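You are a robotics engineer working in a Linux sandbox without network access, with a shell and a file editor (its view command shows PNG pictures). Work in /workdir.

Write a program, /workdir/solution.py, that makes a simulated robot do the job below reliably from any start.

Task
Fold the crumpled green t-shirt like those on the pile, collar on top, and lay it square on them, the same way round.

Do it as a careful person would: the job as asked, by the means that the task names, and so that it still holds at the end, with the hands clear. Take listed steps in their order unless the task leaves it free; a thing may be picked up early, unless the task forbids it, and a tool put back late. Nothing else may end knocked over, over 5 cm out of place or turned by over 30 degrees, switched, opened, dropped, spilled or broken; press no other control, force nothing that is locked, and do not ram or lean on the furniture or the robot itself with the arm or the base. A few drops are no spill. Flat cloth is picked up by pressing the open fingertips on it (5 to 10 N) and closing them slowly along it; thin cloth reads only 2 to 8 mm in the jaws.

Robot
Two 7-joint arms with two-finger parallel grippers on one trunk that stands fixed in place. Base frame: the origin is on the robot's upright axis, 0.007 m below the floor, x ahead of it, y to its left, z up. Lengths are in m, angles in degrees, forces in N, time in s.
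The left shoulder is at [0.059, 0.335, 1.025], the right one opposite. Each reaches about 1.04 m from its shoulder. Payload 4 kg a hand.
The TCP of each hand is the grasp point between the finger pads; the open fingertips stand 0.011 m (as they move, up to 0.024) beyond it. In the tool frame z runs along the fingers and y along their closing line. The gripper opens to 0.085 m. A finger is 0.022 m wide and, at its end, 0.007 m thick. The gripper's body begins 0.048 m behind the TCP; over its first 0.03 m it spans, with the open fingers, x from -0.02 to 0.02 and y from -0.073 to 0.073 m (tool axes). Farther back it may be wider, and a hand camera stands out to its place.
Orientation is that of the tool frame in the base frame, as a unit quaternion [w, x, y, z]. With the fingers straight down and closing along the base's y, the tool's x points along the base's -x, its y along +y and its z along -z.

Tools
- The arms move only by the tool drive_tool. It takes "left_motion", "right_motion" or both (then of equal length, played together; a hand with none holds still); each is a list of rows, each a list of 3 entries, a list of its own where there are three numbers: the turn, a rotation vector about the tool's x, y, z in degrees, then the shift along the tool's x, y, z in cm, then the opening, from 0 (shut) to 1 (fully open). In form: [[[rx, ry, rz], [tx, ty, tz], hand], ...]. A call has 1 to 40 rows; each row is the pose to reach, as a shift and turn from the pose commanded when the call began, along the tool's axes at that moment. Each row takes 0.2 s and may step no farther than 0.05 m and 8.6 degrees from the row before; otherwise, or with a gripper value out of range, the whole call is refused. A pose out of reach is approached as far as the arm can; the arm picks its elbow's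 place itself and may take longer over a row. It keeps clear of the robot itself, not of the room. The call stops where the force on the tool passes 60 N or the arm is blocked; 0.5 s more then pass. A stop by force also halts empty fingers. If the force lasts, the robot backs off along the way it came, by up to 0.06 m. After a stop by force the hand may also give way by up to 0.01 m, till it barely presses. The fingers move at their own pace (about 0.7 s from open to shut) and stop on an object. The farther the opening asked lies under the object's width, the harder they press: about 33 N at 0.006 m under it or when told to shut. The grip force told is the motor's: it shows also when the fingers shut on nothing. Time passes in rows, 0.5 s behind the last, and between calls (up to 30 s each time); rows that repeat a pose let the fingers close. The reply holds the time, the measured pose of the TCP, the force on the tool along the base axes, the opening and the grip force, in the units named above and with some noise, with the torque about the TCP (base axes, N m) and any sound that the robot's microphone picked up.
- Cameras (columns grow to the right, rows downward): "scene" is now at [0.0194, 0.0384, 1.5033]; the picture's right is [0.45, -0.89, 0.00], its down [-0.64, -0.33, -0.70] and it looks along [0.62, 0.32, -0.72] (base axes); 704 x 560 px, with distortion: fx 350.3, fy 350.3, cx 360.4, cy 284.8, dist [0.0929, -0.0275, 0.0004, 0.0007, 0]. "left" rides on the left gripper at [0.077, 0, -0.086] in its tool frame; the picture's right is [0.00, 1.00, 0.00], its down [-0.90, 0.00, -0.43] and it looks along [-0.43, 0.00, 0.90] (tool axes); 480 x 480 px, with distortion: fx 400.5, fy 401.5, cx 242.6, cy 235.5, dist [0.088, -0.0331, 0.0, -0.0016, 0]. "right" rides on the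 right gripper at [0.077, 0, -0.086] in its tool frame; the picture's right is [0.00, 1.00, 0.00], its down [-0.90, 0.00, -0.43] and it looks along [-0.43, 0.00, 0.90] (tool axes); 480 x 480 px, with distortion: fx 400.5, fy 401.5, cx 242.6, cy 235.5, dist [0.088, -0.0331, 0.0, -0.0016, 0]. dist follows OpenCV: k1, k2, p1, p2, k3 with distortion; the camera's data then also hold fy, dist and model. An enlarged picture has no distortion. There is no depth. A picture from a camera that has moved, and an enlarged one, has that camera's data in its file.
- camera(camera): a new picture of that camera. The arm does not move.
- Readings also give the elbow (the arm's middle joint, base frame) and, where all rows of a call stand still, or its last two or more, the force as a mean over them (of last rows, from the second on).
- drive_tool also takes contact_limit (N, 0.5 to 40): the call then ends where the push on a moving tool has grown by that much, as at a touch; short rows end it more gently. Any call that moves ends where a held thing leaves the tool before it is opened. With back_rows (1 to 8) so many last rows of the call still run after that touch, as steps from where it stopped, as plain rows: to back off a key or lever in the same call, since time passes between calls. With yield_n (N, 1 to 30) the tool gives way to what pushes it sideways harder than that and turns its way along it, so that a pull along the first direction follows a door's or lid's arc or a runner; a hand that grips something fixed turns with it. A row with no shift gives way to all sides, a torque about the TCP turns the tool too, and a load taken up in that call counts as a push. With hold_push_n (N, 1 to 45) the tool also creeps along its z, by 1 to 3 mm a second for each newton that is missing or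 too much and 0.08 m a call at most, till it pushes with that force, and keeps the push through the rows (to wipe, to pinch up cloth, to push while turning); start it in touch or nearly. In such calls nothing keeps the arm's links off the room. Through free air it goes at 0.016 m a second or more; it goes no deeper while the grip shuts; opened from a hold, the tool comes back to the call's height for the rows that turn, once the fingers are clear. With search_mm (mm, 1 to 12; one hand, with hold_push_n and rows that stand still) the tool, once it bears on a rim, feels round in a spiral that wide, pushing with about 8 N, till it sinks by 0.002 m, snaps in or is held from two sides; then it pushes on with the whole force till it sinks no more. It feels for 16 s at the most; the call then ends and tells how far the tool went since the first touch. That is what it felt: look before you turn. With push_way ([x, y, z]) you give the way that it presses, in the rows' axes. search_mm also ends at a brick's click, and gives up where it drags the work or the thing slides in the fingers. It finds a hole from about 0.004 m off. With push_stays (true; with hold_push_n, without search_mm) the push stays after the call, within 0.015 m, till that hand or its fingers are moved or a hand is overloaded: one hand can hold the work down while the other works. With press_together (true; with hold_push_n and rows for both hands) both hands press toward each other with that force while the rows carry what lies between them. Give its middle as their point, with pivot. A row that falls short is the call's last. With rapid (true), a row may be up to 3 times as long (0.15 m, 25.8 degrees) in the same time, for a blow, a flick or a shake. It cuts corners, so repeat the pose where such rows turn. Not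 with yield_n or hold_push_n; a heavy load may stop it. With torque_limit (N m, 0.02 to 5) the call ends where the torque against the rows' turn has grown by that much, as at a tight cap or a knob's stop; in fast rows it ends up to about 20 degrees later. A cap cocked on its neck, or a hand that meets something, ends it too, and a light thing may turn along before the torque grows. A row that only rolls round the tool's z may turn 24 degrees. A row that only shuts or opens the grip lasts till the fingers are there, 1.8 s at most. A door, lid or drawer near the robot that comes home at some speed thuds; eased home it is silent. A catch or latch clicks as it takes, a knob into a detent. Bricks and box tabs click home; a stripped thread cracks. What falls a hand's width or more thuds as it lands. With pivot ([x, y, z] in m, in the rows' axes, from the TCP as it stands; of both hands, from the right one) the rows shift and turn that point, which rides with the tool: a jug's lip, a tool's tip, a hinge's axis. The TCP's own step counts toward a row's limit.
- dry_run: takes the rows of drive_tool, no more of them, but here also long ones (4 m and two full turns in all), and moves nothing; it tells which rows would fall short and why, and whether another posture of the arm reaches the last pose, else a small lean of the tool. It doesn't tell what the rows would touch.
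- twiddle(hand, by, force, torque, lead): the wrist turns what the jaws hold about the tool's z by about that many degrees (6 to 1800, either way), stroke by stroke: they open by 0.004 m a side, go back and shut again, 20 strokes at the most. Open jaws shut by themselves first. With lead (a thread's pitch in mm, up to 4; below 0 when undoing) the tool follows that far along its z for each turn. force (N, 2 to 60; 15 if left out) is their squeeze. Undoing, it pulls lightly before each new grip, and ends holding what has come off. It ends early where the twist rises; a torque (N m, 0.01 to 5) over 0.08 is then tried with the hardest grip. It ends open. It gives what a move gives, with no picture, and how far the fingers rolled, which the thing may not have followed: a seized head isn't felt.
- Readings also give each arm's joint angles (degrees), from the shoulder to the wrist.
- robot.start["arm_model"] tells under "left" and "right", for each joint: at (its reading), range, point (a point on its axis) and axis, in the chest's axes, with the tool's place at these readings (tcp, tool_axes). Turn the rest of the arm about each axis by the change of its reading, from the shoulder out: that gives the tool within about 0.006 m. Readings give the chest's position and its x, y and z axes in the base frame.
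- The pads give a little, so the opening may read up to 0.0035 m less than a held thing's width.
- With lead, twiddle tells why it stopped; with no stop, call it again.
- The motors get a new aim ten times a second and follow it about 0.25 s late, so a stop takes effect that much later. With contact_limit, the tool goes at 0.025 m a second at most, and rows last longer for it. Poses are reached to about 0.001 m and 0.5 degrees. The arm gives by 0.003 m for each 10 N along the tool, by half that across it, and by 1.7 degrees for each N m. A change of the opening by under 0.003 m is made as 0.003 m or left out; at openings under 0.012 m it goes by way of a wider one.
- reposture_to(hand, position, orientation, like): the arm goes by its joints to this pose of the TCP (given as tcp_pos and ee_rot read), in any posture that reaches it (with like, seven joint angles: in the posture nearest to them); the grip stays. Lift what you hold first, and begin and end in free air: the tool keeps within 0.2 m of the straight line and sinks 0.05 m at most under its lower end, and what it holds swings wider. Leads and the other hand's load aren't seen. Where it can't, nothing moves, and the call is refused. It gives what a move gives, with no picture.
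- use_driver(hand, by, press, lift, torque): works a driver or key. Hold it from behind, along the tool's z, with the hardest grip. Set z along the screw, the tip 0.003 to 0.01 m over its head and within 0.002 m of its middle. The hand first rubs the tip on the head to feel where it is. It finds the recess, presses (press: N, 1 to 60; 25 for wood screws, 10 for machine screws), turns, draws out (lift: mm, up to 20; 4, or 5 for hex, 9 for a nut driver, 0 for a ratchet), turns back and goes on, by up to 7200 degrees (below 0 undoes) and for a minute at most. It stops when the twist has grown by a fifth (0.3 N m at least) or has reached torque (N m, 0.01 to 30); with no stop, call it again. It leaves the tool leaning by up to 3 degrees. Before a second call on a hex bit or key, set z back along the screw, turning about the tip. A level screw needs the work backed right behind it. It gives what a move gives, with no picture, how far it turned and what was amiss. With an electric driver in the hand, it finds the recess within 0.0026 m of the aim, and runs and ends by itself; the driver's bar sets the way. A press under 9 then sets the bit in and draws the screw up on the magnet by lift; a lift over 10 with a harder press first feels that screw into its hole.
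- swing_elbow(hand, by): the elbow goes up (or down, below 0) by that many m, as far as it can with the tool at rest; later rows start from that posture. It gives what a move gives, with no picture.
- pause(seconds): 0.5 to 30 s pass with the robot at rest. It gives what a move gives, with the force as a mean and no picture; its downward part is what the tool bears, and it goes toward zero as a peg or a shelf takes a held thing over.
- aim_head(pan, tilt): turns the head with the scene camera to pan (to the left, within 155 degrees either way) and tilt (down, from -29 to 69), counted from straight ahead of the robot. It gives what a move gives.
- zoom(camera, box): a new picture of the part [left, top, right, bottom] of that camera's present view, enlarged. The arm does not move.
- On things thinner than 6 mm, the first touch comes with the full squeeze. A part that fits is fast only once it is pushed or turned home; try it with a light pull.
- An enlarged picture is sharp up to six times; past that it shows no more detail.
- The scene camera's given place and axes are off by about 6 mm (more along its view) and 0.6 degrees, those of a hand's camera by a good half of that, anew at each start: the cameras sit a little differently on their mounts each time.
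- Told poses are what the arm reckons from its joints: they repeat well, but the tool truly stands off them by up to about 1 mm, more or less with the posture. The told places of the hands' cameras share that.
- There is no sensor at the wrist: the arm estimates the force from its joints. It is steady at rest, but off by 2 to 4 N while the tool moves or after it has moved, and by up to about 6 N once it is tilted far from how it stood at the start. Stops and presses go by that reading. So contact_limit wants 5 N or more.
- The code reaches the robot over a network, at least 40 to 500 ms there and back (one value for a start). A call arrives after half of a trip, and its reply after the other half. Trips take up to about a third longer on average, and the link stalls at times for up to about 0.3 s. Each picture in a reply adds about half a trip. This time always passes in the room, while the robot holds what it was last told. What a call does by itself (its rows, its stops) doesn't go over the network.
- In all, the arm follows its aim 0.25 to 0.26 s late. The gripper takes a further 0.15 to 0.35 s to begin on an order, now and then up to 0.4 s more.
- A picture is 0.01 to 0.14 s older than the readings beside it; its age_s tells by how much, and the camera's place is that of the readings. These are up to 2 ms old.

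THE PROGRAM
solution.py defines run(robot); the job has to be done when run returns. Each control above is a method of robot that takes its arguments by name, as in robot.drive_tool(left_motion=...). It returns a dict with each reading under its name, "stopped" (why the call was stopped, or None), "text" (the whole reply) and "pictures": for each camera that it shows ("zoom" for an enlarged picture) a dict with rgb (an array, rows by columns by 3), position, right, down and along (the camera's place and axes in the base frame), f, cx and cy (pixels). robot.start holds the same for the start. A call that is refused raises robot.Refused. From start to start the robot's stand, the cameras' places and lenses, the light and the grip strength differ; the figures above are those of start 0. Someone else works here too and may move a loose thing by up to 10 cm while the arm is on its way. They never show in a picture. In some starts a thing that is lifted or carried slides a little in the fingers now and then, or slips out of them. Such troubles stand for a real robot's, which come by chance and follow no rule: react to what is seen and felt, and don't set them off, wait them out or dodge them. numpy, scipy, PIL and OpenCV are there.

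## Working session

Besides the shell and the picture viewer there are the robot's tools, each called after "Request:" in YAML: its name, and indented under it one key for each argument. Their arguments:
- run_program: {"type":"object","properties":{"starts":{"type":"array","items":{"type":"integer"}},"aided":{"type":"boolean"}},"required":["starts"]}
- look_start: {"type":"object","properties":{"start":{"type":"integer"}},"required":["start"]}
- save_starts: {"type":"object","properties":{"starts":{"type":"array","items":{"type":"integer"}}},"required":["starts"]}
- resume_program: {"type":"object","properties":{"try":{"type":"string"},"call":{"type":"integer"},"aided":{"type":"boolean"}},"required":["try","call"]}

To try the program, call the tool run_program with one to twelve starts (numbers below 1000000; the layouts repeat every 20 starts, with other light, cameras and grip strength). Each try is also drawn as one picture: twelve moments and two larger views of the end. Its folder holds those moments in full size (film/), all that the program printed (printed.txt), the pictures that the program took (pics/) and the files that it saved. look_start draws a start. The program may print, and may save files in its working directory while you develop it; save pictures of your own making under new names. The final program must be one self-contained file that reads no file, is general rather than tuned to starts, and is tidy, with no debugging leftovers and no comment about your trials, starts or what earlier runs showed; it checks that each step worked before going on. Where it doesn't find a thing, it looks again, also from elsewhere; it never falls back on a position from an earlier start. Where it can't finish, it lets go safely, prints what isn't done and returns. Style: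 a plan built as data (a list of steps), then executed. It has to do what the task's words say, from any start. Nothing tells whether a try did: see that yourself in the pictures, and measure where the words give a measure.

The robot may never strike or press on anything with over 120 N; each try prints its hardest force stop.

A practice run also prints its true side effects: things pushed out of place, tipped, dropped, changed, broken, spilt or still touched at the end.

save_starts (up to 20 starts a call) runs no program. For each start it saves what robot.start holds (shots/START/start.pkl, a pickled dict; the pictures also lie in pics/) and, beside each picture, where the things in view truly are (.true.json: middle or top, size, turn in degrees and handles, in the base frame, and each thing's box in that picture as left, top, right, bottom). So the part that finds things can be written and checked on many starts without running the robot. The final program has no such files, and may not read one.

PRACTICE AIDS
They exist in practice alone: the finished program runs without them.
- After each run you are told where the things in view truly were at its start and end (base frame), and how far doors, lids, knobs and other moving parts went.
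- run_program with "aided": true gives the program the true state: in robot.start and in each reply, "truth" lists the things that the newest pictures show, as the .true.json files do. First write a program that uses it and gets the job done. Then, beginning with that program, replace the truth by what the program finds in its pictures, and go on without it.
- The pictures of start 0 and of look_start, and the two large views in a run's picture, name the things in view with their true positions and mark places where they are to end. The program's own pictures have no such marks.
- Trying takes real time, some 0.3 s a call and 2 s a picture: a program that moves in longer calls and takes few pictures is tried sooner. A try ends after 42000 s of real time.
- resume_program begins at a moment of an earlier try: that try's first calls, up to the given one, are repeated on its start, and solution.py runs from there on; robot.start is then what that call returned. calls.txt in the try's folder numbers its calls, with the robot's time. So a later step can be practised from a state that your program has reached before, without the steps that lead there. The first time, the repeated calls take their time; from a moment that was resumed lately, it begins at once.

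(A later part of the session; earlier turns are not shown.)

```bash
cd /workdir/dev; cat p5_bench.py
```

```text
# ---------------------------------------------------------------- the workplace and basic skills

USUAL_TABLE_HEIGHT = 0.75
FOLDED_HEIGHT = 0.03
PRINT_SAG = 0.008  # how far the print of the pile's top shirt lies under the height at which that is felt
PINCH_PUSH, SLIDE_PUSH = 6.5, 15.0
SOME_CLOTH, TWO_LAYERS, FOUR_LAYERS = 0.0016, 0.0024, 0.0046  # the least that a pinch of each reads in the jaws


def tip_shortening(gap):
    """How much less far open fingers reach than shut ones."""
    return 0.0572 * (1 - np.sqrt(1 - (max(gap / 2 - 0.005, 0) / 0.0572) ** 2))


def corner_drop(pose):
    """How far the lowest corner of leaning fingers lies under the middle of their end."""
    return 0.011 * np.sin(np.radians(norm(pose.lean)))


def upright_pose(hand, xy, z, gap):
    return Pose(at(xy, z), float(azimuth(hand, xy)), np.zeros(2), gap)


def easy_pose(hand, xy, z, gap=PINCH_GAP):
    return within_reach(hand, upright_pose(hand, xy, z, gap))


def nearer_hand(*places):
    return min(HANDS, key=lambda hand: max(norm(place - ARM_AXIS[hand]) for place in places))


class Bench:
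    """The table with the pile on it, and what the hands can do there."""

    def __init__(self, robot):
        self.arms = Arms(robot)
        self.fix = np.zeros(6)
        self.z = USUAL_TABLE_HEIGHT
        self.wide = self.table = self.pile = self.top_shirt = self.pile_top = None

    def planner(self):
        return Planner(self.table, self.z, self.pile)

    # -- looking

    def zoom(self, points, margin=6):
        uv = View(self.wide, self.fix).pixels(points)
        size = np.array(self.wide["rgb"].shape[1::-1])
        box = np.r_[np.clip(uv.min(0) - margin, 0, size - 40), np.clip(uv.max(0) + margin, 40, size)]
        return self.arms.call("zoom", camera="scene", box=[int(v) for v in box])["pictures"]["zoom"]

    def pile_shadow(self, view):
        """The part of the table that the pile hides."""
        rim = self.pile._replace(half=self.pile.half + 0.02).corners()
        return hull(np.vstack([rim, view.relevel(rim, self.pile_top, self.z)]))

    def search(self, area):
        """The largest piece of green cloth in an area, apart from the pile; None if there is none."""
        view = View(self.zoom(at(area.corners(), self.z)), self.fix)
        DUMP("look", (view.picture, self.fix, tuple(area), self.z, dict(TRUTH), tuple(self.pile)))  # dbg
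        return find_cloth(view, Grid(area, 0.0015), self.z, self.pile_shadow(view))

    def search_table(self):
        return self.search(self.table._replace(half=self.table.half + 0.03))

    def look(self, around):
        """The shirt, seen closely where it is expected and else on the whole table."""
        spots = self.table.local(around)
        low, high = spots.min(0) - 0.06, spots.max(0) + 0.06
        sight = self.search(Rect(self.table.world((low + high) / 2), self.table.angle, (high - low) / 2))
        if sight is None or sight.mask[2:-2, 2:-2].sum() < sight.mask.sum():
            sight = self.search_table()
        if sight is None:
            raise Setback("the shirt is not to be seen on the table")
        return sight

    def scan_pile(self):
        """Looks at the pile with a hand's camera from three places side by side, as nearly above it as an arm gets."""
        target = at(self.top_shirt.centre, self.pile_top + FOLDED_HEIGHT)
        for lean, hand in product(range(15, 66, 5), HANDS):
            way = toward(azimuth(hand, target))
            pose = Pose(target - 0.42 * finger_axis((lean - 15) * way), float(bearing(way)), lean * way, FULL_GAP)
            pose = shifted(pose, -tool_turn(pose).apply(CAMERA_FROM_TIP))
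            if strain(hand, pose.tip, pose.lean) == 0:
                break
        poses, views = [shifted(pose, at(aside * turned(way, 90.0), 0.0)) for aside in (-0.07, 0.0, 0.07)], []
        self.go({hand: poses[0]})
        for pose in poses:
            self.arms.move({hand: pose}, {"rows": 2})
            views.append(View(self.arms.call("camera", camera=hand)["pictures"][hand]))
        self.park()
        DUMP("scan", ([v.picture for v in views], tuple(self.top_shirt), self.pile_top, dict(TRUTH)))  # dbg
        return Scan(views, self.top_shirt, self.pile_top)

    def find_pile(self, near, load=0.0):
        """Looks where the pile lies; `load` is how much higher it has grown."""
        top = self.pile_top + load
        for reach in (0.26, 0.5):
            grid = Grid(Rect(near, self.table.angle, np.full(2, reach)), 0.0015)
            view = View(self.zoom(at(near + reach * toward(np.arange(0.0, 360, 30)), top)), self.fix)
            image = view.from_above(grid, top)
            found = patches(green_mask(image), 0.02 / grid.cell ** 2)
            if not found:
                continue
            mask = min(found, key=lambda patch: norm(grid.points()[patch].mean(0) - near))
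            loop, lettering = grid.outline(mask, 0.003), find_lettering(grid, image, mask)
            seen, miss = track_stack(view, loop, self.z, top, self.pile or fit_stack(view, loop, self.z, top))
            LOG("pile", seen, lettering, TRUTH.get("pile")); LOG("miss %.4f" % miss)  # dbg
            if miss < 0.008:
                self.pile = self.top_shirt = seen
                if shows_whole(lettering) and not load:
                    self.top_shirt = Rect(view.relevel(lettering.frame.centre, top, top - PRINT_SAG),
                                          seen.angle + wrap(lettering.frame.angle - seen.angle, 180.0) / 2, seen.half)
                return
        raise Setback("the pile cannot be made out")

    # -- getting to know the place

    def green_things(self):
        """The outlines of the two largest green things in view, the squarer one last."""
        self.wide = self.arms.call("camera", camera="scene")["pictures"]["scene"]
        grid = Grid(Rect(np.array([0.7, 0.0]), 0.0, np.array([0.6, 1.1])), 0.004)
        image = View(self.wide).from_above(grid, self.z + 0.02)
        masks = patches(ndimage.binary_fill_holes(green_mask(image)), 0.015 / grid.cell ** 2)[:2]
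        loops = [grid.outline(mask) for mask in masks]
        return sorted(loops, key=lambda loop: signed_area(loop) / np.prod(bounding_rect(loop).half))

    def survey(self):
        """Finds heap, pile and table, feels their heights and trues the camera on the fingertips."""
        for hand in HANDS:
            self.arms.straighten(hand)
        for pan in (None, 0, 35, -35):
            if pan is not None:
                self.arms.call("aim_head", pan=pan, tilt=45)
            things = self.green_things()
            if len(things) == 2:
                break
        else:
            raise GiveUp("the crumpled shirt and the pile were not both found")
        heap, pile = (loop.mean(0) for loop in things)
        self.table = find_table(View(self.wide), self.z, heap)
        spots = Grid(self.table, 0.02).points().reshape(-1, 2)
        spots = spots[(self.table.depth(spots) > 0.07) & (cKDTree(np.vstack(things)).query(spots)[0] > 0.09)]
        poses = {}
        for hand in HANDS:
            wish = heap + (0.1 + 0.25 * SIDE[hand] * np.sign((heap - pile)[1])) * unit(heap - pile)
            cost = lean_needed(hand, spots, self.z) + 60 * norm(spots - wish) + 30 * norm(spots)
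            poses[hand] = easy_pose(hand, spots[np.argmin(cost)], self.z + 0.04, gap=0.0)
        self.arms.move({hand: shifted(pose, 0.12 * UP) for hand, pose in poses.items()}, poses, speed=FREE, swing=True)
        heights = np.array([self.feel_height(hand) for hand in HANDS])
        self.z = float(heights[heights < heights.min() + 0.004].mean())
        self.true_camera()
        self.table = find_table(View(self.wide, self.fix), self.z, heap)
        self.park()
        self.pile, self.pile_top = None, self.z + 0.04
        self.find_pile(pile)
        pile, hand = self.pile.centre, nearer_hand(self.pile.centre)
        self.go({hand: easy_pose(hand, pile + 0.03 * unit(ARM_AXIS[hand] - pile), self.z + 0.09, gap=0.0)})
        self.pile, self.pile_top = None, self.feel_height(hand)
        self.park()
        if self.pile_top < self.z + 0.01:
            raise Setback("the fingers missed the pile")
        self.find_pile(pile)

    def feel_height(self, hand):
        arms = self.arms
        if not arms.move({hand: shifted(arms.pose[hand], -0.16 * UP)}, speed=0.025, contact_limit=6):
            raise GiveUp("no surface was felt under the fingers")
        touch = arms.pose[hand]
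        arms.move({hand: shifted(touch, 0.02 * UP)}, {"rows": 2})
        return touch.tip[2] - corner_drop(touch)

    def true_camera(self):
        """Corrects the scene camera's told mount by where it sees the shut fingers just over the table."""
        arms = self.arms
        for needed in (2, 2, 1, 1):
            sightings = []
            for hand in HANDS:
                pose = arms.measured(hand, 0.0)
                picture = self.zoom(pose.tip[None], 45)
                pixel = find_fingertip(View(picture), pose.tip, tool_turn(pose))
                if pixel is not None:
                    sightings.append((picture, pose.tip, pixel))
            fix = camera_fix(sightings)
            LOG("sightings", len(sightings), fix)  # dbg
            if fix is not None and len(sightings) >= needed:
                self.fix = fix
                return
            arms.move({hand: shifted(pose, at(0.02 * unit(pose.tip[:2]), 0.005), lean=pose.lean + 8 * unit(pose.tip[:2]))
                       for hand, pose in arms.pose.items()}, {"rows": 2})
        raise GiveUp("the fingertips could not be seen to true the camera")

    # -- moving

    def raised(self, pose):
        return shifted(pose, max(self.z + 0.125 - pose.tip[2], 0.0) * UP)

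    def go(self, poses):
        """Takes empty hands to poses, over everything on the table; one after the other where they would meet."""
        def above(own):
            own = {hand: self.raised(own[hand]) for hand in poses}
            return kept_apart(own) if len(own) == 2 else own

        up, over, down = above(self.arms.pose), above(poses), {**poses, "speed": CARRY}
        ways = [[over]] + [[{hand: over[hand]} for hand in order if hand in over] for order in (HANDS, HANDS[::-1])]
        for way in ways:
            if self.arms.least_clearance(self.arms.rows([up, *way, down], FREE, True)) > 0.008:
                break
        self.arms.move(up, *way, down, speed=FREE, swing=True)

    def park(self, *hands):
        away = {hand: park_pose(hand) for hand in hands or HANDS}
        away = {hand: pose for hand, pose in away.items() if norm(pose.tip - self.arms.pose[hand].tip) > 0.03}
        if away:
            self.go(away)

    # -- handling cloth

    def pinch(self, poses, inside, thickness=0.003, least=None):
        """Presses the open fingertips on the cloth and shuts them along it.

        A hand that then holds less than its `least` width tries again, nearer to `inside`."""
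        arms, least = self.arms, least or dict.fromkeys(HANDS, SOME_CLOTH)
        for attempt in range(3):
            level = {hand: shifted(pose, corner_drop(pose) * UP + tip_shortening(pose.gap) * finger_axis(pose.lean))
                     for hand, pose in poses.items()}
            hover = {hand: shifted(pose, (0.015 + 2 * thickness) * UP) for hand, pose in level.items()}
            if attempt:
                arms.move({hand: arms.pose[hand]._replace(gap=pose.gap) for hand, pose in poses.items()}, hover,
                          speed=GENTLE)
            else:
                self.go(hover)
            arms.locate(*poses)
            touch = {hand: shifted(pose, (thickness - 0.001) * UP) for hand, pose in level.items()}
            arms.move(touch, speed=0.04)
            arms.move({**touch, "rows": 2}, {hand: pose._replace(gap=0.0) for hand, pose in touch.items()},
                      hold_push_n=PINCH_PUSH)
            arms.locate(*poses)
            if max(arms.width(hand) for hand in poses) > 0.02:
                arms.move({hand: arms.pose[hand]._replace(gap=0.0) for hand in poses})
            poses = {hand: shifted(pose, at((0.01 if arms.width(hand) < SOME_CLOTH else 0.004) * unit(inside - pose.tip[:2]), 0.0))
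                     for hand, pose in poses.items() if arms.width(hand) < least[hand]}
            if not poses:
                return
            LOG("REPINCH", {hand: arms.width(hand) for hand in poses})  # dbg
        raise Setback("the fingers get too little cloth")

    def let_go(self, *hands, away=np.zeros(2)):
        opened = {hand: shifted(self.arms.pose[hand], 0.001 * UP, gap=0.025) for hand in hands}
        self.arms.move({**opened, "rows": 3},
                       {**{hand: shifted(pose, at(0.3 * away, 0.002)) for hand, pose in opened.items()}, "rows": 2},
                       {hand: shifted(pose, at(away, 0.03)) for hand, pose in opened.items()}, speed=GENTLE)

    def carry(self, sight, plan, thickness=0.003, least=(SOME_CLOTH, SOME_CLOTH)):
        """Pinches the shirt with both hands, lays it down as planned and takes the hands away."""
        self.pinch({hand: pose for hand, pose in plan.grip.poses.items() if pose.gap > 0}, sight.outline.mean(0),
                   thickness, dict(zip(plan.grip.order, least)))
        self.arms.move(*plan.legs[:7])
        AIR(self)  # dbg
        self.arms.move(*plan.legs[7:])
        onward = turned(np.subtract(*plan.lay.way[[-1, -2], 1, :2]), plan.frame.angle)
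        self.let_go(*HANDS, away=0.035 * unit(onward))
        self.park()

    def trail(self, hand, shakes=0):
        """Lifts what one hand holds till it hangs free, shakes it and lays it down along a lane, which it returns."""
        def leg(xy, height, speed=CARRY):
            return {hand: upright_pose(hand, xy, self.z + height, 0.0), "speed": speed}

        now, (_, start, end) = self.arms.pose[hand], self.planner().lane(hand)
        lift = [{hand: shifted(now, 0.04 * UP), "speed": GENTLE}]
        if self.pile.depth(now.tip) > -0.1:
            lift.append(leg(now.tip, HANGING + 0.03))
        shake = [leg(start, HANGING + 0.08, 0.65), leg(start, HANGING - 0.05, 0.65)] * shakes
        self.arms.move(*lift, leg(start, HANGING, 0.33), *shake[:-1], leg(start, HANGING - 0.02, 0.5), {"rows": 2},
                       leg(end, 0.03))
        return start, end

    def set_aside(self, hand):
        """Lays what one hand holds on the freest part of the table and lets go."""
        self.trail(hand)
        self.let_go(hand)
        self.park()

    def free_hands(self):
        """Puts down whatever the hands still hold and takes them away."""
        arms = self.arms
        holding = [hand for hand in HANDS if arms.pose[hand].gap == 0 and 0.0008 < arms.width(hand) < 0.02]
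        for hand in HANDS:
            arms.pose[hand] = arms.measured(hand, 0.0 if hand in holding else max(arms.width(hand), 0.025))
        high = [hand for hand in holding if arms.pose[hand].tip[2] > self.z + 0.07][-1:]
        rest = [hand for hand in HANDS if hand not in high]
        self.let_go(*rest)
        self.park(*rest)
        for hand in high:
            self.set_aside(hand)

    def press_down(self, spots):
        """Presses the shirt on the pile down at some spots."""
        hand = nearer_hand(*spots)
        poses = [easy_pose(hand, spot, self.pile_top + 0.065, gap=0.0) for spot in spots]
        self.go({hand: poses[0]})
        for pose in poses:
            low = within_reach(hand, shifted(pose, -0.075 * UP))
            self.arms.move({hand: pose}, {hand: shifted(low, 0.035 * UP)}, speed=GENTLE)
            self.arms.move({hand: low}, speed=0.025, contact_limit=7)
            LOG("pressed to %.3f" % (self.arms.pose[hand].tip[2] - self.pile_top))  # dbg
            self.arms.move({hand: pose}, speed=GENTLE)
        self.park()

    # -- shifting the pile

    def slide_pile(self, goal):
        """Draws the pile toward a place with the shut fingers pressed on its top, a little ahead of its middle."""
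        arms, shift = self.arms, goal - self.pile.centre
        spot = self.pile.centre + 0.048 * unit(shift)
        hand = nearer_hand(spot, spot + shift)
        start, end = (easy_pose(hand, xy, self.pile_top, gap=0.0) for xy in (spot, spot + shift))
        heel = 0.008 * unit(start.lean)
        start, end = (within_reach(hand, shifted(pose, at(heel, corner_drop(pose) + 0.002), heading=start.heading))
                      for pose in (start, end))
        self.go({hand: shifted(start, 0.02 * UP)})
        arms.locate(hand)
        arms.move({hand: start}, speed=0.04)
        down = tool_turn(start).inv().apply(-UP).tolist()
        arms.move({hand: start, "rows": 6}, hold_push_n=PINCH_PUSH, push_way=down)
        arms.move({hand: start, "rows": 5}, {hand: end}, speed=max(0.05, norm(shift) / 6.5), hold_push_n=SLIDE_PUSH, push_way=down)
        arms.locate(hand)
        arms.move({hand: shifted(arms.pose[hand], 0.03 * UP, gap=0.025)}, speed=GENTLE)
        self.park()
        self.find_pile(goal)

    def pushing_poses(self, contact, normal, height):
        """Poses that touch only the foot of a stack's side, whose inward normal is given, with the height of the touch.

        Where both fingers can touch, they are open; else they are shut."""
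        ends = np.array([[x, y, -back] for wide, thick, back in FINGER_BLOCKS for x in (-wide, wide) for y in (-thick, thick)])
        for lean, aside, roll in product(range(20, 57, 6), range(-75, 76, 15), range(0, 360, 30)):
            gap = FULL_GAP if aside == 0 and roll % 180 == 0 else 0.0
            pose = Pose(None, bearing(normal) + aside + roll, lean * turned(normal, aside), gap)
            turn = tool_turn(pose)
            corners = turn.apply(ends - tip_shortening(gap) * UP)
            first = corners[np.argmax(corners[:, :2] @ normal - 0.01 * corners[:, 2])]
            tip = at(contact - first[:2] * (gap == 0) - (first[:2] @ normal) * normal * (gap > 0),
                     self.z + 0.003 - corners[:, 2].min())
            balls = tip + turn.apply(HAND_BALLS[1:, :3]) - at(contact, self.z + height)
            space = norm(np.maximum(np.column_stack([-balls[:, :2] @ normal, balls[:, 2]]), 0)) - HAND_BALLS[1:, 3]
            if gap > 0 or space.min() > -0.004:
                yield pose._replace(tip=tip), tip[2] + first[2] - self.z

    def push_pile(self, goal, load):
        """Pushes the pile by its lowest shirt toward a place and turn. Shut fingers do so only for a short stroke."""
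        pile, planner = self.pile, self.planner()
        shift = goal.centre - pile.centre
        quarter = round(float(wrap(bearing(shift) - goal.angle)) / 90)
        normal = toward(goal.angle + 90 * quarter)
        way = turned(normal, np.clip(wrap(bearing(shift) - bearing(normal)), -15, 15))
        length = shift @ normal / (way @ normal)
        contact = pile.centre - (pile.half[quarter % 2] - 0.004) / (way @ toward(pile.angle + 90 * quarter)) * way
        steering = at(turned(way, -90.0) * np.clip(0.002 * wrap(goal.angle - pile.angle), -0.03, 0.03), 0.0)
        options = []
        for (pose, touch), hand in product(self.pushing_poses(contact, normal, self.pile_top + load - self.z), HANDS):
            arm = azimuth(hand, contact)
            pose = shifted(pose, steering * (pose.gap == 0), heading=arm + wrap(pose.heading - arm))
            travel = np.linspace(-0.035, length if pose.gap else min(length, 0.07), 50)
            stroke = max(travel[strain(hand, pose.tip + at(np.outer(travel, way), 0.0), pose.lean) < 0.002], default=0.0)
            if stroke > 0.008 and planner.can_take(hand, shifted(pose, at(travel[0] * way, 0.0))):
                gain = min(stroke, 0.09) + 0.01 * (pose.gap > 0) - 5 * abs(touch - 0.011) - 2e-5 * abs(pose.heading - arm)
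                options.append((gain, hand, pose, stroke))
        if not options:
            return False
        _, hand, pose, stroke = max(options, key=lambda option: option[0])
        LOG("push", hand, "lean %.0f aside %.0f roll %.0f gap %.2f touch %.4f stroke %.3f of %.3f" % (norm(pose.lean), wrap(bearing(pose.lean) - bearing(normal)), wrap(pose.heading - bearing(pose.lean)), pose.gap, _, stroke, length))  # dbg
        self.go({hand: shifted(pose, at(-0.035 * way, 0.02))})
        self.arms.locate(hand)
        self.arms.move(*({hand: shifted(pose, at(far * way, 0.0))} for far in (-0.035, stroke, stroke - 0.035)), speed=0.07)
        self.park()
        self.find_pile(pile.centre + stroke * way, load)
        return True
```

```bash
cd /workdir/dev; head -c 29000 p6_job.py
```

```text
# ---------------------------------------------------------------- holds and folds

# Places of the pattern by which the shirt is lifted, each with the way out of the cloth there.
SHOULDER_WAY = toward(32.0)
UPPER_SLEEVE = (np.array([-0.093, 0.2]), SHOULDER_WAY)
SHOULDER = (np.array([-0.071, 0.165]), SHOULDER_WAY)
SLEEVE_TIP = (SLEEVE, toward(78.0))
HEM_CORNER = (HEM, toward(135.0))
WAIST, WAIST_GAP = np.array([-0.215, 0.14]), 0.03
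CREASE = np.array([[-0.05, 0.095], [-0.21, 0.095]])
DOUBLED = both_sides(*np.array([[-0.225, 0.16], [-0.204, 0.19], [-0.12, 0.24], [-0.01, 0.16], [0.0, 0.0], [-0.225, 0.0]]))
LUMP, THICKEST = 0.034, 0.043
WAIST_LEAD = 0.02  # the doubled waist is stiffer than the shoulders, so its hand goes ahead

# place: the spot in the pattern's frame. miss: how far the cloth's edge there lies from the pattern's.
Spot = namedtuple("Spot", "xy place miss")
# A line along which the doubled shirt is lifted. along: the two spots' x in the frame of the finished fold.
Crease = namedtuple("Crease", "spots along side")


def hold_spot(sight, frame, hold, flip):
    """Where to pinch the shirt for one of the holds."""
    point, way = (part * flip for part in hold)
    local = SHIRT.near(sight.outline, frame, point)
    if hold[1] is SHOULDER_WAY:
        rim = sight.outline[np.argmin(norm(sight.outline - local.world(point)))]
        stretch = point + np.linspace(-0.03, 0.03, 5)[:, None] * turned(way, 90.0)
        miss = 0.5 * norm(rim - frame.world(point)) + 1.5 * sight.gaps(local.world(stretch)).mean()
    else:
        rim = sight.outline[np.argmin(norm(sight.outline - local.world(point + 0.08 * way)))]
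        miss = norm(rim - frame.world(point))
    return Spot(sight.inward(rim, 0.016), point - 0.016 * way, miss)


def hold_choices(sight, frame):
    """Kinds of two-handed holds with their spots, and what speaks against each besides the misses."""
    flips = (1.0, MIRROR)
    tips, hems = ([hold_spot(sight, frame, hold, flip) for flip in flips] for hold in (SLEEVE_TIP, HEM_CORNER))
    tops = []
    for flip, tip in zip(flips, tips):
        spots = [hold_spot(sight, frame, UPPER_SLEEVE, flip), hold_spot(sight, frame, SHOULDER, flip), tip]
        tops.append(spots[np.argmin([spot.miss + extra for spot, extra in zip(spots, (0.0, 0.006, 0.008))])])
    return [("top", tops, 0.0), ("hem", hems, 0.045)] + [("side", pair, 0.025) for pair in zip(tips, hems)]


def spreading_lays(planner, kind, spots, face_up):
    """Ways to lay the shirt out face up from a hold, so that each hand can then take its own side of the waist."""
    pair = np.array([spot.place for spot in spots]) * (1.0 if face_up else MIRROR)
    along = unit(pair[0] - pair[1])
    trail = turned(along, 90.0) * np.sign(turned(along, 90.0) @ (MIDDLE - pair[0]))
    span = min(norm(pair[0] - pair[1]) - 0.006, norm(spots[0].xy - spots[1].xy) + 0.02 * (kind != "hem"))
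    held = pair.mean(0) + np.outer([0.5, -0.5], along * span)
    depth = (SHIRT.loop - held[0]) @ trail
    cover = hull(SHIRT.loop[(depth > -0.03) & (depth <= depth.max() - 0.03 * (kind == "side"))])
    tilts = ((0.0, 0),) if face_up else ((40.0, 0), (0.0, 20 if kind == "top" else 60))
    waist = both_sides(WAIST)
    return [Lay(drape_way(held, trail, depth.max(), drag, 0.012 if face_up else 0.025), cover, DRAPE, tilt,
                lambda frames, cost=cost + more: cost + planner.grip_costs(frames.each(waist), ROUGHLY),
                lambda frame: skew(frame.world(waist)) < 110 and planner.grips(frame.world(waist), ROUGHLY, orders=[HANDS]))
            for drag, cost in ((0.05, 0), (-0.01, 25)) for tilt, more in tilts]


def diagonal_lays(planner, span):
    """Ways to lay the shirt out from two far corners, so that both sleeves can then be reached."""
    def lay(way):
        sleeves = np.array([[[0.04, 0.2], [0.27, -0.09]], [[0.27, 0.09], [0.04, -0.2]]]) * [way, 1]
        return Lay(drape_way(both_sides(np.array([0.0, span / 2])), np.array([way, 0.0]), 0.28, 0.03),
                   both_sides(np.array([-0.02 * way, 0.25]), np.array([0.29 * way, 0.12])), DRAPE, 0.0,
                   lambda frames: sum(planner.grip_costs(frames.each(pair), ANY_WAY) for pair in sleeves))

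    return [lay(1.0), lay(-1.0)]


def body_lies_flat(sight, frame):
    """Whether the waist can be pinched at both sides with nothing else caught, and the hem tells where it is."""
    def gap(points):
        return [sight.gaps(frame.world(np.array(points) * flip)).mean() for flip in (1.0, MIRROR)]

    sides = gap([[x, 0.154] for x in (-0.235, -0.25, -0.27)])
    hem = gap([[HEM[0], y] for y in (0.03, 0.07, 0.11)])
    top = sight.covers(frame.world(both_sides(np.array([-0.118, 0.13]), np.array([-0.118, 0.05]))))
    LOG("flat?", np.array(sides), np.array(hem), top)  # dbg
    return max(sides) < 0.016 and min(hem) < 0.012 and max(hem) < 0.035 and bool(top.all())


def edge_from(loop, start, way):
    """The point at which a line from `start` leaves a loop; the start itself if it never meets it."""
    own = loop - start
    ahead = own[np.abs(own @ turned(way, 90.0)) < 0.01] @ way
    return start + np.multiply(way, np.median(ahead[ahead > ahead.max() - 0.03]) if len(ahead) else 0.0)


def onto_cloth(pose, inside):
    """Where a pinch at an edge has to aim if its fingers lean, and so touch with their heels, or shut across the edge."""
    inward = unit(inside - pose.tip[:2])
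    across = abs(toward(pose.heading + 90.0) @ inward)
    return pose.tip[:2] + 0.008 * (across * inward + pose.lean / max(norm(pose.lean), 20.0))


def find_creases(sight, laid):
    """The lines by which the doubled shirt can be lifted with all its layers; `laid` is where it was meant to lie."""
    lettering = sight.lettering()
    if not shows_whole(lettering):
        raise Setback("the chest does not lie smooth on top")
    chest = sight.view.relevel(lettering.frame.centre, sight.z + CLOTH, sight.z + 3 * CLOTH)
    frame = Rect(chest, laid.angle + wrap(lettering.frame.angle - laid.angle, 180.0), None)
    across = np.linspace(-0.1, 0.1, 9)
    thick, thin = sight.plumb_outline(0.008), sight.plumb_outline(0.004)
    slope = np.polyfit(across, [edge_from(frame.local(thick), [0, y], [-1, 0])[0] for y in across], 1)[0]
    frame = frame._replace(angle=frame.angle - np.degrees(slope))
    frame = frame._replace(centre=frame.world(-CHEST))
    thick, thin = frame.local(thick), frame.local(thin)
    fold = np.array([edge_from(thick, [-0.1, y], [-1, 0])[0] for y in across])
    top = thin[np.abs(thin[:, 1]) < 0.1, 0].max()
    hem = {side: edge_from(thin, [-0.1, 0.125 * side], [1, 0])[0] for side in (1, -1)}
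    LOG("half: slope %.1f top %.3f" % (np.degrees(slope), top), "fold", fold, "hem", hem, "width", thin[:, 1].min(), thin[:, 1].max(), "laid", laid.local(frame.centre), wrap(frame.angle - laid.angle), OWN(frame))  # dbg
    SHOW("half", sight, frame)  # dbg
    if abs(np.degrees(slope)) > 11 or np.ptp(fold) > 0.022 or top > 0.016 or not 0.2 < top - fold.mean() < 0.24:
        raise Setback("the fold across the waist is not straight or not in the middle")
    if thin[:, 1].min() > -0.17 or thin[:, 1].max() < 0.17 or min(hem.values()) < -0.058:
        raise Setback("a sleeve or the hem lies folded in")
    creases, middle = [], (top + fold.mean()) / 2 - 0.006
    for side in (1, -1):
        if hem[side] > -0.04:
            y = CREASE[0, 1] * side
            spots = np.array([[min(CREASE[0, 0], hem[side] - 0.028), y], edge_from(thick, [-0.1, y], [-1, 0]) + [0.013, 0]])
            creases.append(Crease(frame.world(spots), spots[:, 0] - middle, side))
    if not creases:
        raise Setback("the hem does not reach up to the shoulders")
    return creases


class LastFold:
    """Plans the fold onto the pile. The pile is slid to a station for it, where both hands can work over it."""

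    def __init__(self, bench, home):
        self.planner, self.home, self.height = bench.planner(), home, bench.pile_top - bench.z
        side = np.sign(home.local(bench.table.centre)[1])
        self.stations = []
        for far in np.arange(0.0, 0.46, 0.05):
            options = [home._replace(centre=home.world([slant * far, side * far])) for slant in np.linspace(-0.16, 0.16, 9)]
            self.stations.append(min(options, key=lambda pile: norm(pile.centre)
                                     + 3 * max(0.035 - bench.table.depth(pile.corners()).min(), 0)))

    def lay(self, along, side):
        """Lays the hanging shirt down in three: the far sleeve first, back to the far crease, and over again."""
        near, far = self.home.half[1] - 0.014, -self.home.half[1]
        stages = [(far + y, z, lead) for y, z, lead in TUNE["zig"]] + [(near - 0.02, 0.03, 0), (near, 0.016, 0)]
        way = [[[along[0] + 0.001, y * side, self.height + z], [along[1] - 0.001, (y - lead) * side, self.height + z]]
               for y, z, lead in stages]
        return Lay(np.array(way), None, 0.07, 25.0)

    def room(self, station, cloth):
        """How far points of the shirt keep from the pile on its way to a station."""
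        passage = Rect((self.home.centre + station.centre) / 2, self.home.angle,
                       self.home.half + np.abs(self.home.local(station.centre)) / 2)
        return -passage.depth(cloth).max(-1) - 0.025

    def twist(self, legs, side, pile):
        """By how much the fingers have to lean otherwise than is best for the cloth."""
        return sum(norm(legs[-1][hand].lean - turned([0.0, -25.0 * side], pile.angle)) + norm(legs[-3][hand].lean) / 2
                   for hand in HANDS) + 60 * norm(pile.centre - self.home.centre)

    @cached_property
    def twists(self):
        """The twist at each station, for each crease and each way of sharing it between the hands."""
        def twist(side, order, pile):
            headings = [pile.angle + 180.0 * round((azimuth(hand, pile.centre) - pile.angle) / 180) for hand in order]
            legs = self.planner.lay_legs(order, headings, self.lay(CREASE[:, 0] - CHEST[0], side), pile)
            return self.twist(legs, side, pile) if legs else OUT_OF_REACH

        return {(side, order): np.array([twist(side, order, pile) for pile in self.stations])
                for side, order in product((1, -1), (HANDS, HANDS[::-1]))}

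    def costs(self, frames):
        """Roughly how awkward the fold is if the doubled shirt lies in each of many frames."""
        room = np.stack([self.room(station, frames.each(DOUBLED)) for station in self.stations], -1)
        cramped = 8000 * np.maximum(0.02 - room, 0)
        return 0.1 * np.abs(wrap(frames.angle - self.home.angle)) + np.min(
            [(cramped + twists).min(-1)
             + self.planner.grip_costs(frames.each(CREASE[::int(SIDE[order[0]])] * [1, side]), SQUARELY) / 2
             for (side, order), twists in self.twists.items()], 0)

    def fits(self, frame):
        creases = [Crease(frame.world(CREASE * [1, side]), CREASE[:, 0] - CHEST[0], side) for side in (1, -1)]
        return self.best_station(creases, frame.world(DOUBLED), 1) is not None

    def best_station(self, creases, cloth, choices=3):
        free = [station for station in self.stations if self.room(station, cloth) > 0][-choices:]
        cost, plan = min((self.carry(creases, station) for station in free), key=lambda found: found[0], default=(0, None))
        return plan and plan.frame

    def carry(self, creases, pile):
        """The cost and the carry that fold the shirt onto a pile best; the carry is None if the arms can't."""
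        options = [(np.inf, None)]
        for crease in creases:
            lay = self.lay(crease.along, crease.side)
            rise = at(0.08 * turned(unit(crease.spots[0] - crease.spots[1]), -90.0 * crease.side), 0.37)
            for grip in self.planner.grips(crease.spots, SQUARELY):
                legs = self.planner.legs(grip, rise, lay, pile)
                if legs:
                    options.append((self.twist(legs, crease.side, pile) + grip.cost / 2, Carry(grip, legs, pile, lay)))
        if len(options) > 1: LASTFOLD(*min(options, key=lambda option: option[0])[::-1])  # dbg
        return min(options, key=lambda option: option[0])


# ---------------------------------------------------------------- the job

class Job:
    """The steps of the job. Each one checks its own result and raises Setback if it is not good."""

    def __init__(self, robot):
        self.bench = Bench(robot)
        self.sight = None  # the newest look at the shirt
        self.frame = None  # where its pattern is thought to lie
        self.face_up = False
        self.on_pile = False
        self.home = None  # where the pile belongs
        self.pile_disturbed = False
        self.bare = self.loaded = None  # scans of the pile without the shirt and with it

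    def survey(self):
        self.bench.survey()
        self.home = self.bench.pile
        DUMP("bench", dict(z=self.bench.z, pile_top=self.bench.pile_top, pile=tuple(self.home), table=tuple(self.bench.table), fix=self.bench.fix))  # dbg

    # -- making room

    def check_pile(self):
        """Looks at the pile. If the robot has not disturbed it, it belongs where it is now."""
        bench = self.bench
        bench.find_pile(bench.pile.centre, FOLDED_HEIGHT * self.on_pile)
        if not self.pile_disturbed and norm(bench.pile.centre - self.home.centre) > 0.025:
            self.home = bench.pile

    def clear_pile(self):
        """Takes the shirt off the pile if it lies on it or against it, and sees that the pile is in its place."""
        bench = self.bench
        with suppress(Setback):
            bench.find_pile(bench.pile.centre, FOLDED_HEIGHT * self.on_pile)
        sight = None if self.on_pile else bench.search_table()
        if sight is None or sight.gaps(resample(bench.pile_shadow(sight.view), 0.005)).min() < 0.004:
            self.pile_disturbed, self.on_pile, self.frame, self.face_up = True, False, None, False
            if sight is None:
                spot, z, thickness = bench.pile.world([0.07, 0.04]), bench.pile_top, 0.02
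            else:
                spot = sight.inward(sight.outline[np.argmax(bench.planner().room(sight.outline))], 0.02)
                z, thickness = bench.z, 0.005
            hand = max(HANDS, key=lambda hand: norm(bench.planner().lane(hand).end - bench.pile.centre)
                       - (lean_needed(hand, spot, z) > STEEPEST))
            bench.pinch({hand: easy_pose(hand, spot, z)}, bench.pile.centre, thickness)
            bench.set_aside(hand)
        self.check_pile()
        if self.pile_disturbed:
            self.return_pile()

    def return_pile(self):
        bench = self.bench

        def within(distance):
            return norm(bench.pile.centre - self.home.centre) < distance and abs(wrap(bench.pile.angle - self.home.angle)) < 20

        for _ in range(10):
            if within(0.018) or not bench.push_pile(self.home, FOLDED_HEIGHT * self.on_pile):
                break
        if not within(0.04):
            raise GiveUp("the pile does not go back to its place")

    # -- spreading

    def spread(self):
        """Lifts and lays the shirt by better and better holds till its body lies flat, face up."""
        self.sight, used = self.bench.look(self.bench.table.corners()), []
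        for turn in range(10):
            CAP(self)  # dbg
            sight = self.sight
            match = SHIRT.find(sight.outline, self.frame)
            self.judge_face(match.frame)
            self.frame = SHIRT.near(sight.outline, match.frame, np.array([-0.35, 0.0]), 0.13)
            LOG("match %.2f up %d cover %.2f" % (match.score, self.face_up, signed_area(sight.outline) / signed_area(PATTERN)))  # dbg
            if turn and self.face_up and body_lies_flat(sight, self.frame):
                return
            known = match.score > 0.45 and signed_area(sight.outline) > 0.45 * signed_area(PATTERN)
            if not (known and len(used) < 4 and self.lay_out(match.frame, used)):
                self.open_up(*(self.known_corner(match.frame) if known else self.any_corner()))
                used = []
        raise Setback("the shirt does not come to lie flat")

    def judge_face(self, frame):
        """The print shows on the front. Where the top is flopped over, what was thought before still holds."""
        lettering = self.sight.lettering()
        if lettering.area > 9e-4 or (lettering.area > 4e-4 and self.sight.gaps(lettering.frame.centre) > 0.03):
            self.face_up = True
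        elif self.sight.covers(frame.world(both_sides(NECK - [0.03, 0.0]))).all():
            self.face_up = False

    def can_pinch(self, hand, xy):
        bench = self.bench
        return (lean_needed(hand, xy, bench.z, most=STEEPEST) < OUT_OF_REACH) & (bench.planner().room(xy) > 0.005)

    def trailing_hands(self):
        """The hands that have a good lane on this table, the right one first."""
        costs = {hand: self.bench.planner().lane(hand).cost for hand in HANDS[::-1]}
        return [hand for hand, cost in costs.items() if cost < min(costs.values()) + 50]

    def any_corner(self):
        """A spot at a point that stands out from the heap, and the hand that takes it."""
        sight, hands = self.sight, self.trailing_hands()
        facing = np.sum(normals(sight.outline, 8) * unit(sight.view.eye[:2] - sight.outline), -1)
        able = np.array([self.can_pinch(hand, sight.outline) for hand in hands])
        best = np.argmax(sight.bulges() + 0.02 * np.minimum(facing, 0) + able.any(0))
        return sight.inward(sight.outline[best], 0.015), hands[np.argmax(able[:, best])]

    def known_corner(self, frame):
        """The same for the clearest corner of the pattern. Each side has its hand, so that the collar ends far."""
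        hands = self.trailing_hands()
        corners = [(hold_spot(self.sight, frame, hold, flip), HANDS[k if self.face_up else 1 - k])
                   for hold in (SLEEVE_TIP, HEM_CORNER) for k, flip in enumerate((1.0, MIRROR))]
        for spot, hand in sorted(corners, key=lambda corner: corner[0].miss):
            if spot.miss < 0.04 and hand in hands and self.can_pinch(hand, spot.xy):
                return spot.xy, hand
        return self.any_corner()

    def open_up(self, spot, hand):
        """Takes the shirt by its farthest point again and again till two far corners are held, and lays it out."""
        bench, sight, arms, before = self.bench, self.sight, self.bench.arms, None
        SHOW("heap", sight, spots=[spot])  # dbg
        for long_enough in np.arange(0.45, 0.395, -0.01):
            away = before and 0.035 * unit(arms.pose[before].tip[:2] - spot)
            if before == hand:
                bench.let_go(before, away=away)
            bench.pinch({hand: easy_pose(hand, spot, bench.z)}, sight.outline.mean(0))
            if before == OTHER[hand]:
                bench.let_go(before, away=away)
                bench.park(before)
            lane = bench.trail(hand, shakes=3)
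            sight = bench.look(np.vstack([end + 0.1 * toward(np.arange(0.0, 360, 45)) for end in lane]))
            lengths = norm(sight.plumb_outline(0.005) - arms.pose[hand].tip[:2])
            handy = self.can_pinch(OTHER[hand], sight.outline)
            foot = np.argmax(lengths + 2 * sight.bulges() + 0.1 * handy - (lengths < lengths.max() - 0.04))
            spot = sight.inward(sight.plumb_outline(0.005)[foot], 0.015)
            SHOW("rope", sight, spots=[spot], text="%.3f" % lengths.max())  # dbg
            if arms.width(hand) < 0.0008 or lengths.max() > 0.53:
                raise Setback("the shirt has slipped out of the fingers")
            if handy[foot] and lengths.max() > long_enough:
                break
            before, hand = hand, OTHER[hand] if handy[foot] and OTHER[hand] in self.trailing_hands() else hand
        else:
            raise Setback("the shirt does not shake out to its full length")
        grip = Grip(0.0, HANDS, {hand: arms.pose[hand], OTHER[hand]: easy_pose(OTHER[hand], spot, bench.z)})
        planner = bench.planner()
        lays = diagonal_lays(planner, norm(at(spot, bench.z) - arms.pose[hand].tip) + 0.004)
        if not self.carry(sight, planner.carry([grip], 0.15 * UP, lays)):
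            raise Setback("the hands cannot lay the shirt out from there")
        self.frame, self.face_up = None, False

    def lay_out(self, frame, used):
        """Lays the shirt out anew by the hold that lies most open; tells whether there was one."""
        sight, planner = self.sight, self.bench.planner()
        choices = [(sum(spot.miss for spot in spots) + extra + 0.025 * used.count(kind), kind, spots)
                   for kind, spots, extra in hold_choices(sight, frame)]
        LOG("holds", [(c[1], round(c[0], 3), np.round([s.miss for s in c[2]], 3), np.round([s.place[1] for s in c[2]], 2)) for c in choices])  # dbg
        for cost, kind, spots in sorted(choices, key=lambda choice: choice[0]):
            if cost > 0.2:
                break
            pair = np.array([spot.xy for spot in spots])
            rise = at(0.5 * (sight.outline.mean(0) - pair.mean(0)), 0.25)
            LOG("hold", kind); SHOW("open", sight, frame, spots=pair, text="%s up %d" % (kind, self.face_up))  # dbg
            if self.carry(sight, planner.carry(planner.grips(pair, ANY_WAY, 0.03), rise,
                                               spreading_lays(planner, kind, spots, self.face_up))):
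                used.append(kind)
                self.face_up = True
                return True
        return False

    def carry(self, sight, plan, *pinch):
        """Runs a carry over the table, if there is one, and looks at the result."""
        if plan:
            self.bench.carry(sight, plan, *pinch)
            self.sight, self.frame = self.bench.look(plan.frame.world(plan.lay.cover)), plan.frame
        return bool(plan)

    # -- folding

    def fold_in_half(self):
        """Lifts the shirt by both sides of its waist and lays it down doubled, with the chest on top."""
        with suppress(Setback):
            self.check_pile()
        sight, planner, last, spots = self.sight, self.bench.planner(), LastFold(self.bench, self.home), np.zeros((2, 2))
        for k, side in enumerate((1, -1)):
            local = SHIRT.near(sight.outline, self.frame, np.array([-0.3, 0.15 * side]), 0.14)
            rim = edge_from(local.local(sight.outline), [-0.245, 0.0], [0, side])
            spots[k] = local.world([WAIST[0], rim[1] - 0.014 * side])
        for grip in planner.grips(spots, ROUGHLY, WAIST_GAP)[:1]:
            spots = np.array([onto_cloth(grip.poses[hand], spots.mean(0)) for hand in grip.order])
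        SHOW("flat", sight, self.frame, spots=spots)  # dbg
        held = both_sides(np.array([WAIST[0] + WAIST_GAP / 2, min(norm(spots[0] - spots[1]) / 2 + 0.004, 0.143)]))
        lays = [Lay(drape_way(held, np.array([1.0, 0.0]), -held[0, 0] + 0.005, 0.03), DOUBLED * [1.0, 0.88], 0.12, tilt,
                    lambda frames, cost=cost: cost + last.costs(frames), last.fits)
                for tilt, cost in ((25.0, 0), (0.0, 60))]
        grips, rise = planner.grips(spots, ROUGHLY, WAIST_GAP), at(-0.1 * toward(self.frame.angle), 0.24)
        if not self.carry(sight, planner.carry(grips, rise, lays), 0.004, (TWO_LAYERS, TWO_LAYERS)):
            raise Setback("the hands cannot double the shirt where it lies")
        find_creases(self.sight, self.frame)

    def fetch_pile(self):
        bench = self.bench
        self.check_pile()
        station = LastFold(bench, self.home).best_station(find_creases(self.sight, self.frame), self.sight.outline)
        if station is None:
            raise Setback("the hands cannot take the shirt to the pile from where it lies")
        for allowed in (0.025, 0.035, 0.045, 0.06):
            if norm(bench.pile.centre - station.centre) < allowed:
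                return
            self.pile_disturbed = True
            bench.slide_pile(station.centre)
        raise Setback("the pile does not follow the fingers")

    def measure_pile(self):
        """Scans the bare pile, so that the shirt can later be compared with it through the same camera."""
        self.bare = self.bench.scan_pile()
        if norm(self.bare.chest(-PRINT_SAG).centre - self.bench.top_shirt.centre) > 0.025:
            raise Setback("the pile is not where it was")

    def fold_onto_pile(self):
        """Lifts the doubled shirt along one crease, so that this side falls under, and folds it onto the pile."""
        bench = self.bench
        sight = bench.look(self.sight.outline)
        _, plan = LastFold(bench, self.home).carry(find_creases(sight, self.frame), bench.top_shirt)
        if plan is None:
            raise Setback("the hands cannot take the shirt to the pile from where it lies")
        SHOW("crease", sight, spots=[pose.tip for pose in plan.grip.poses.values()])  # dbg
        bench.carry(sight, plan, 0.006, (FOUR_LAYERS, TWO_LAYERS))
        self.on_pile = True

    def thickness(self):
        """A map of how high the shirt stands on the pile."""
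        return self.loaded.heights - np.median(self.bare.heights) - PRINT_SAG

    def smooth(self):
        """Presses down the highest lumps of the folded shirt."""
        self.loaded = self.bench.scan_pile()
        thickness, places, lumps = self.thickness(), self.loaded.inner.points(), []
        FINAL(self, "laid")  # dbg
        while thickness.max() > LUMP and len(lumps) < 3:
            lumps.append(places.reshape(-1, 2)[np.argmax(cv2.GaussianBlur(thickness, (0, 0), 4))])
            thickness[norm(places - lumps[-1]) < 0.025] = LUMP - 0.004
        if lumps:
            self.bench.press_down(lumps)
            self.loaded = self.bench.scan_pile()

    def inspect(self):
        """The shirt must lie flat, nothing may stand out over the pile, and the print must lie square in its middle."""
        bare, chest = self.bare.chest(-PRINT_SAG), self.loaded.chest(np.median(self.thickness()))
        pile = self.bench.top_shirt._replace(centre=bare.centre)
        overhang = [self.loaded.reach(pile.centre, toward(pile.angle + 90 * k), 0.012) - pile.half[k % 2] for k in range(4)]
        astray, askew = pile.local(chest.centre), wrap(chest.angle - pile.angle, 180.0)
        FINAL(self, "final"); LOG("inspect", np.array(overhang), astray, round(askew, 1), "thick %.3f" % self.thickness().max()); print("inspect", np.array(overhang), astray, round(askew), "%.3f" % self.thickness().max())  # dbg
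        if max(overhang) > 0.018 or np.abs(astray).max() > 0.02 or abs(askew) > 9:
            raise Setback("the shirt does not lie square on the pile")
        if self.thickness().max() > THICKEST:
            raise Setback("the shirt does not lie flat on the pile")

    def wind_up(self):
        """Leaves the place safe and in order when the job cannot be finished."""
        self.bench.free_hands()
        if self.pile_disturbed:
            with suppress(Setback):
                self.check_pile()
            self.return_pile()


# again: the step from which the work is taken up after a setback.
Step = namedtuple("Step", "goal action again")
PLAN = [
    Step("find the shirt and the pile", Job.survey, Job.survey),
    Step("have the shirt lie clear of the pile", Job.clear_pile, Job.clear_pile),
    Step("spread the shirt face up", Job.spread, Job.clear_pile),
    Step("fold its lower half under", Job.fold_in_half, Job.clear_pile),
    Step("slide the pile to where both hands reach", Job.fetch_pile, Job.clear_pile),
    Step("measure the pile from above", Job.measure_pile, Job.fetch_pile),
    Step("fold the sides under and lay it on the pile", Job.fold_onto_pile, Job.clear_pile),
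    Step("smooth it down", Job.smooth, Job.clear_pile),
    Step("have it lie neat and square on the pile", Job.inspect, Job.clear_pile),
    Step("push the pile back to its place", Job.return_pile, Job.return_pile),
]
MOST_SETBACKS, LAST_RESTART = 14, 1700.0


def run(robot):
    job, done, setbacks = Job(robot), 0, 0
    try:
        while done < len(PLAN):
            step = PLAN[done]
            try:
                LOG("STEP", step.goal, job.bench.arms.state["clock"])  # dbg
                step.action(job)
                done += 1
            except (Setback, robot.Refused) as trouble:
                setbacks += 1
                LOG("SETBACK", trouble)  # dbg
                if setbacks > MOST_SETBACKS or job.bench.arms.state["clock"] > LAST_RESTART:
                    raise GiveUp(str(trouble)) from trouble
                print(f"Trying again, since {trouble}.")
                with suppress(Setback, robot.Refused):
                    job.bench.free_hands()
                done = [other.action for other in PLAN].index(step.again)
    except GiveUp as reason:
        with suppress(Setback, GiveUp, robot.Refused):
            job.wind_up()
        print(f"Stopped, since {reason}. Not done: " + "; ".join(step.goal for step in PLAN[done:]) + ".")
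    else:
        print("T
```

```bash
cd /workdir/dev; tail -c +29001 p6_job.py
```

```text
he shirt lies folded on the pile.")
```

```bash
cd /workdir/runs; for d in 018_*; do echo "== $d"; grep -E "^(laid|final|inspect|pressed|would be|SETBACK)" $d/log.txt | cut -c1-220; done
```

```text
== 018_start107
laid nearC [118  59] nearW [-175   90] farC [ 37 -83] farW [-175   90] neck [ 76 -29] h 44 seen 0.042
pressed to 0.019
pressed to 0.014
pressed to 0.013
final nearC [118  59] nearW [-175   91] farC [ 36 -84] farW [-175   91] neck [ 76 -29] h 38 seen 0.038
inspect [ 0.026 -0.001  0.061  0.053] [-0.004 -0.001] 5.5 thick 0.038
would be SETBACK the shirt does not lie square on the pile
SETBACK the pile cannot be made out
== 018_start2009
laid nearC [83 97] nearW [-115   79] farC [115 -91] farW [-92 -81] neck [111   8] h 31 seen 0.032
final nearC [83 97] nearW [-115   79] farC [115 -91] farW [-92 -81] neck [111   8] h 31 seen 0.032
inspect [ 0.017  0.009 -0.002  0.006] [0.009 0.004] 9.1 thick 0.032
would be SETBACK the shirt does not lie square on the pile
== 018_start2014
SETBACK a move was stopped: stopped in row 21 (right hand): the held thing left the tool; the commanded pose is now the measured one
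laid nearC [110  69] nearW [-104   85] farC [112 -71] farW [-98 -84] neck [103   4] h 36 seen 0.038
pressed to 0.012
pressed to 0.011
pressed to 0.010
final nearC [109  67] nearW [-106   84] farC [112 -73] farW [-97 -89] neck [103   2] h 33 seen 0.032
inspect [ 0.007 -0.003 -0.002  0.006] [-0.005  0.005] -3.5 thick 0.032
== 018_start2019
laid nearC [122  63] nearW [-101   91] farC [113 -96] farW [-96 -85] neck [116   7] h 43 seen 0.040
pressed to 0.014
pressed to 0.010
pressed to 0.010
final nearC [123  62] nearW [-102   87] farC [ 112 -100] farW [-96 -87] neck [116   7] h 37 seen 0.034
inspect [0.02  0.01  0.002 0.007] [ 0.019 -0.002] -4.2 thick 0.034
would be SETBACK the shirt does not lie square on the pile
== 018_start3000
SETBACK a move was stopped: stopped in row 16 (right hand): the force on the tool passed its limit at 88 N (the readings are from after the stop); the commanded pose is now the measured one
SETBACK the pile cannot be made out
SETBACK the pile cannot be made out
SETBACK the pile cannot be made out
SETBACK the pile cannot be made out
SETBACK the pile cannot be made out
SETBACK the pile cannot be made out
SETBACK the pile cannot be made out
SETBACK the pile cannot be made out
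SETBACK the pile cannot be made out
SETBACK the pile cannot be made out
SETBACK the pile cannot be made out
SETBACK the pile cannot be made out
SETBACK the pile cannot be made out
SETBACK the pile cannot be made out
== 018_start3001
SETBACK the fold across the waist is not straight or not in the middle
== 018_start3002
laid nearC [95 88] nearW [-108   88] farC [111 -89] farW [-90 -87] neck [105  19] h 34 seen 0.036
pressed to 0.009
final nearC [95 88] nearW [-109   85] farC [110 -91] farW [-90 -88] neck [105  18] h 29 seen 0.028
inspect [0.019 0.002 0.002 0.008] [0.006 0.001] -8.2 thick 0.028
would be SETBACK the shirt does not lie square on the pile
== 018_start3003
laid nearC [90 90] nearW [-103   72] farC [102 -93] farW [-101  -91] neck [105  -5] h 34 seen 0.032
final nearC [90 90] nearW [-103   72] farC [102 -93] farW [-101  -91] neck [105  -5] h 34 seen 0.032
inspect [ 0.014 -0.001 -0.004  0.007] [0.011 0.001] 3.1 thick 0.032
== 018_start3004
laid nearC [92 94] nearW [-103   79] farC [104 -97] farW [-92 -99] neck [112   6] h 32 seen 0.026
final nearC [92 94] nearW [-103   79] farC [104 -97] farW [-92 -99] neck [112   6] h 32 seen 0.026
inspect [ 0.018  0.008 -0.004  0.006] [0.008 0.005] 5.3 thick 0.026
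== 018_start3005
laid nearC [88 84] nearW [-103   76] farC [ 97 -93] farW [-112  -91] neck [104 -17] h 35 seen 0.030
final nearC [88 84] nearW [-103   76] farC [ 97 -93] farW [-112  -91] neck [104 -17] h 35 seen 0.030
inspect [ 0.009 -0.006  0.01   0.03 ] [0.001 0.005] 5.7 thick 0.030
would be SETBACK the shirt does not lie square on the pile
== 018_start3006
SETBACK the hands cannot take the shirt to the pile from where it lies
laid nearC [105  84] nearW [-99  93] farC [105 -89] farW [-95 -81] neck [115   6] h 37 seen 0.036
pressed to 0.018
final nearC [98 89] nearW [-99  91] farC [105 -90] farW [-94 -82] neck [115   5] h 35 seen 0.032
inspect [ 0.016 -0.003 -0.006  0.009] [ 0.015 -0.004] -0.3 thick 0.032
== 018_start3009
laid nearC [86 99] nearW [-106   82] farC [111 -80] farW [-168 -101] neck [109   7] h 46 seen 0.046
pressed to 0.016
pressed to 0.016
pressed to 0.013
final nearC [ 85 100] nearW [-106   82] farC [112 -81] farW [-167 -101] neck [109   7] h 37 seen 0.034
inspect [0.013 0.006 0.062 0.008] [ 0.008 -0.001] 4.3 thick 0.034
would be SETBACK the shirt does not lie square on the pile
```

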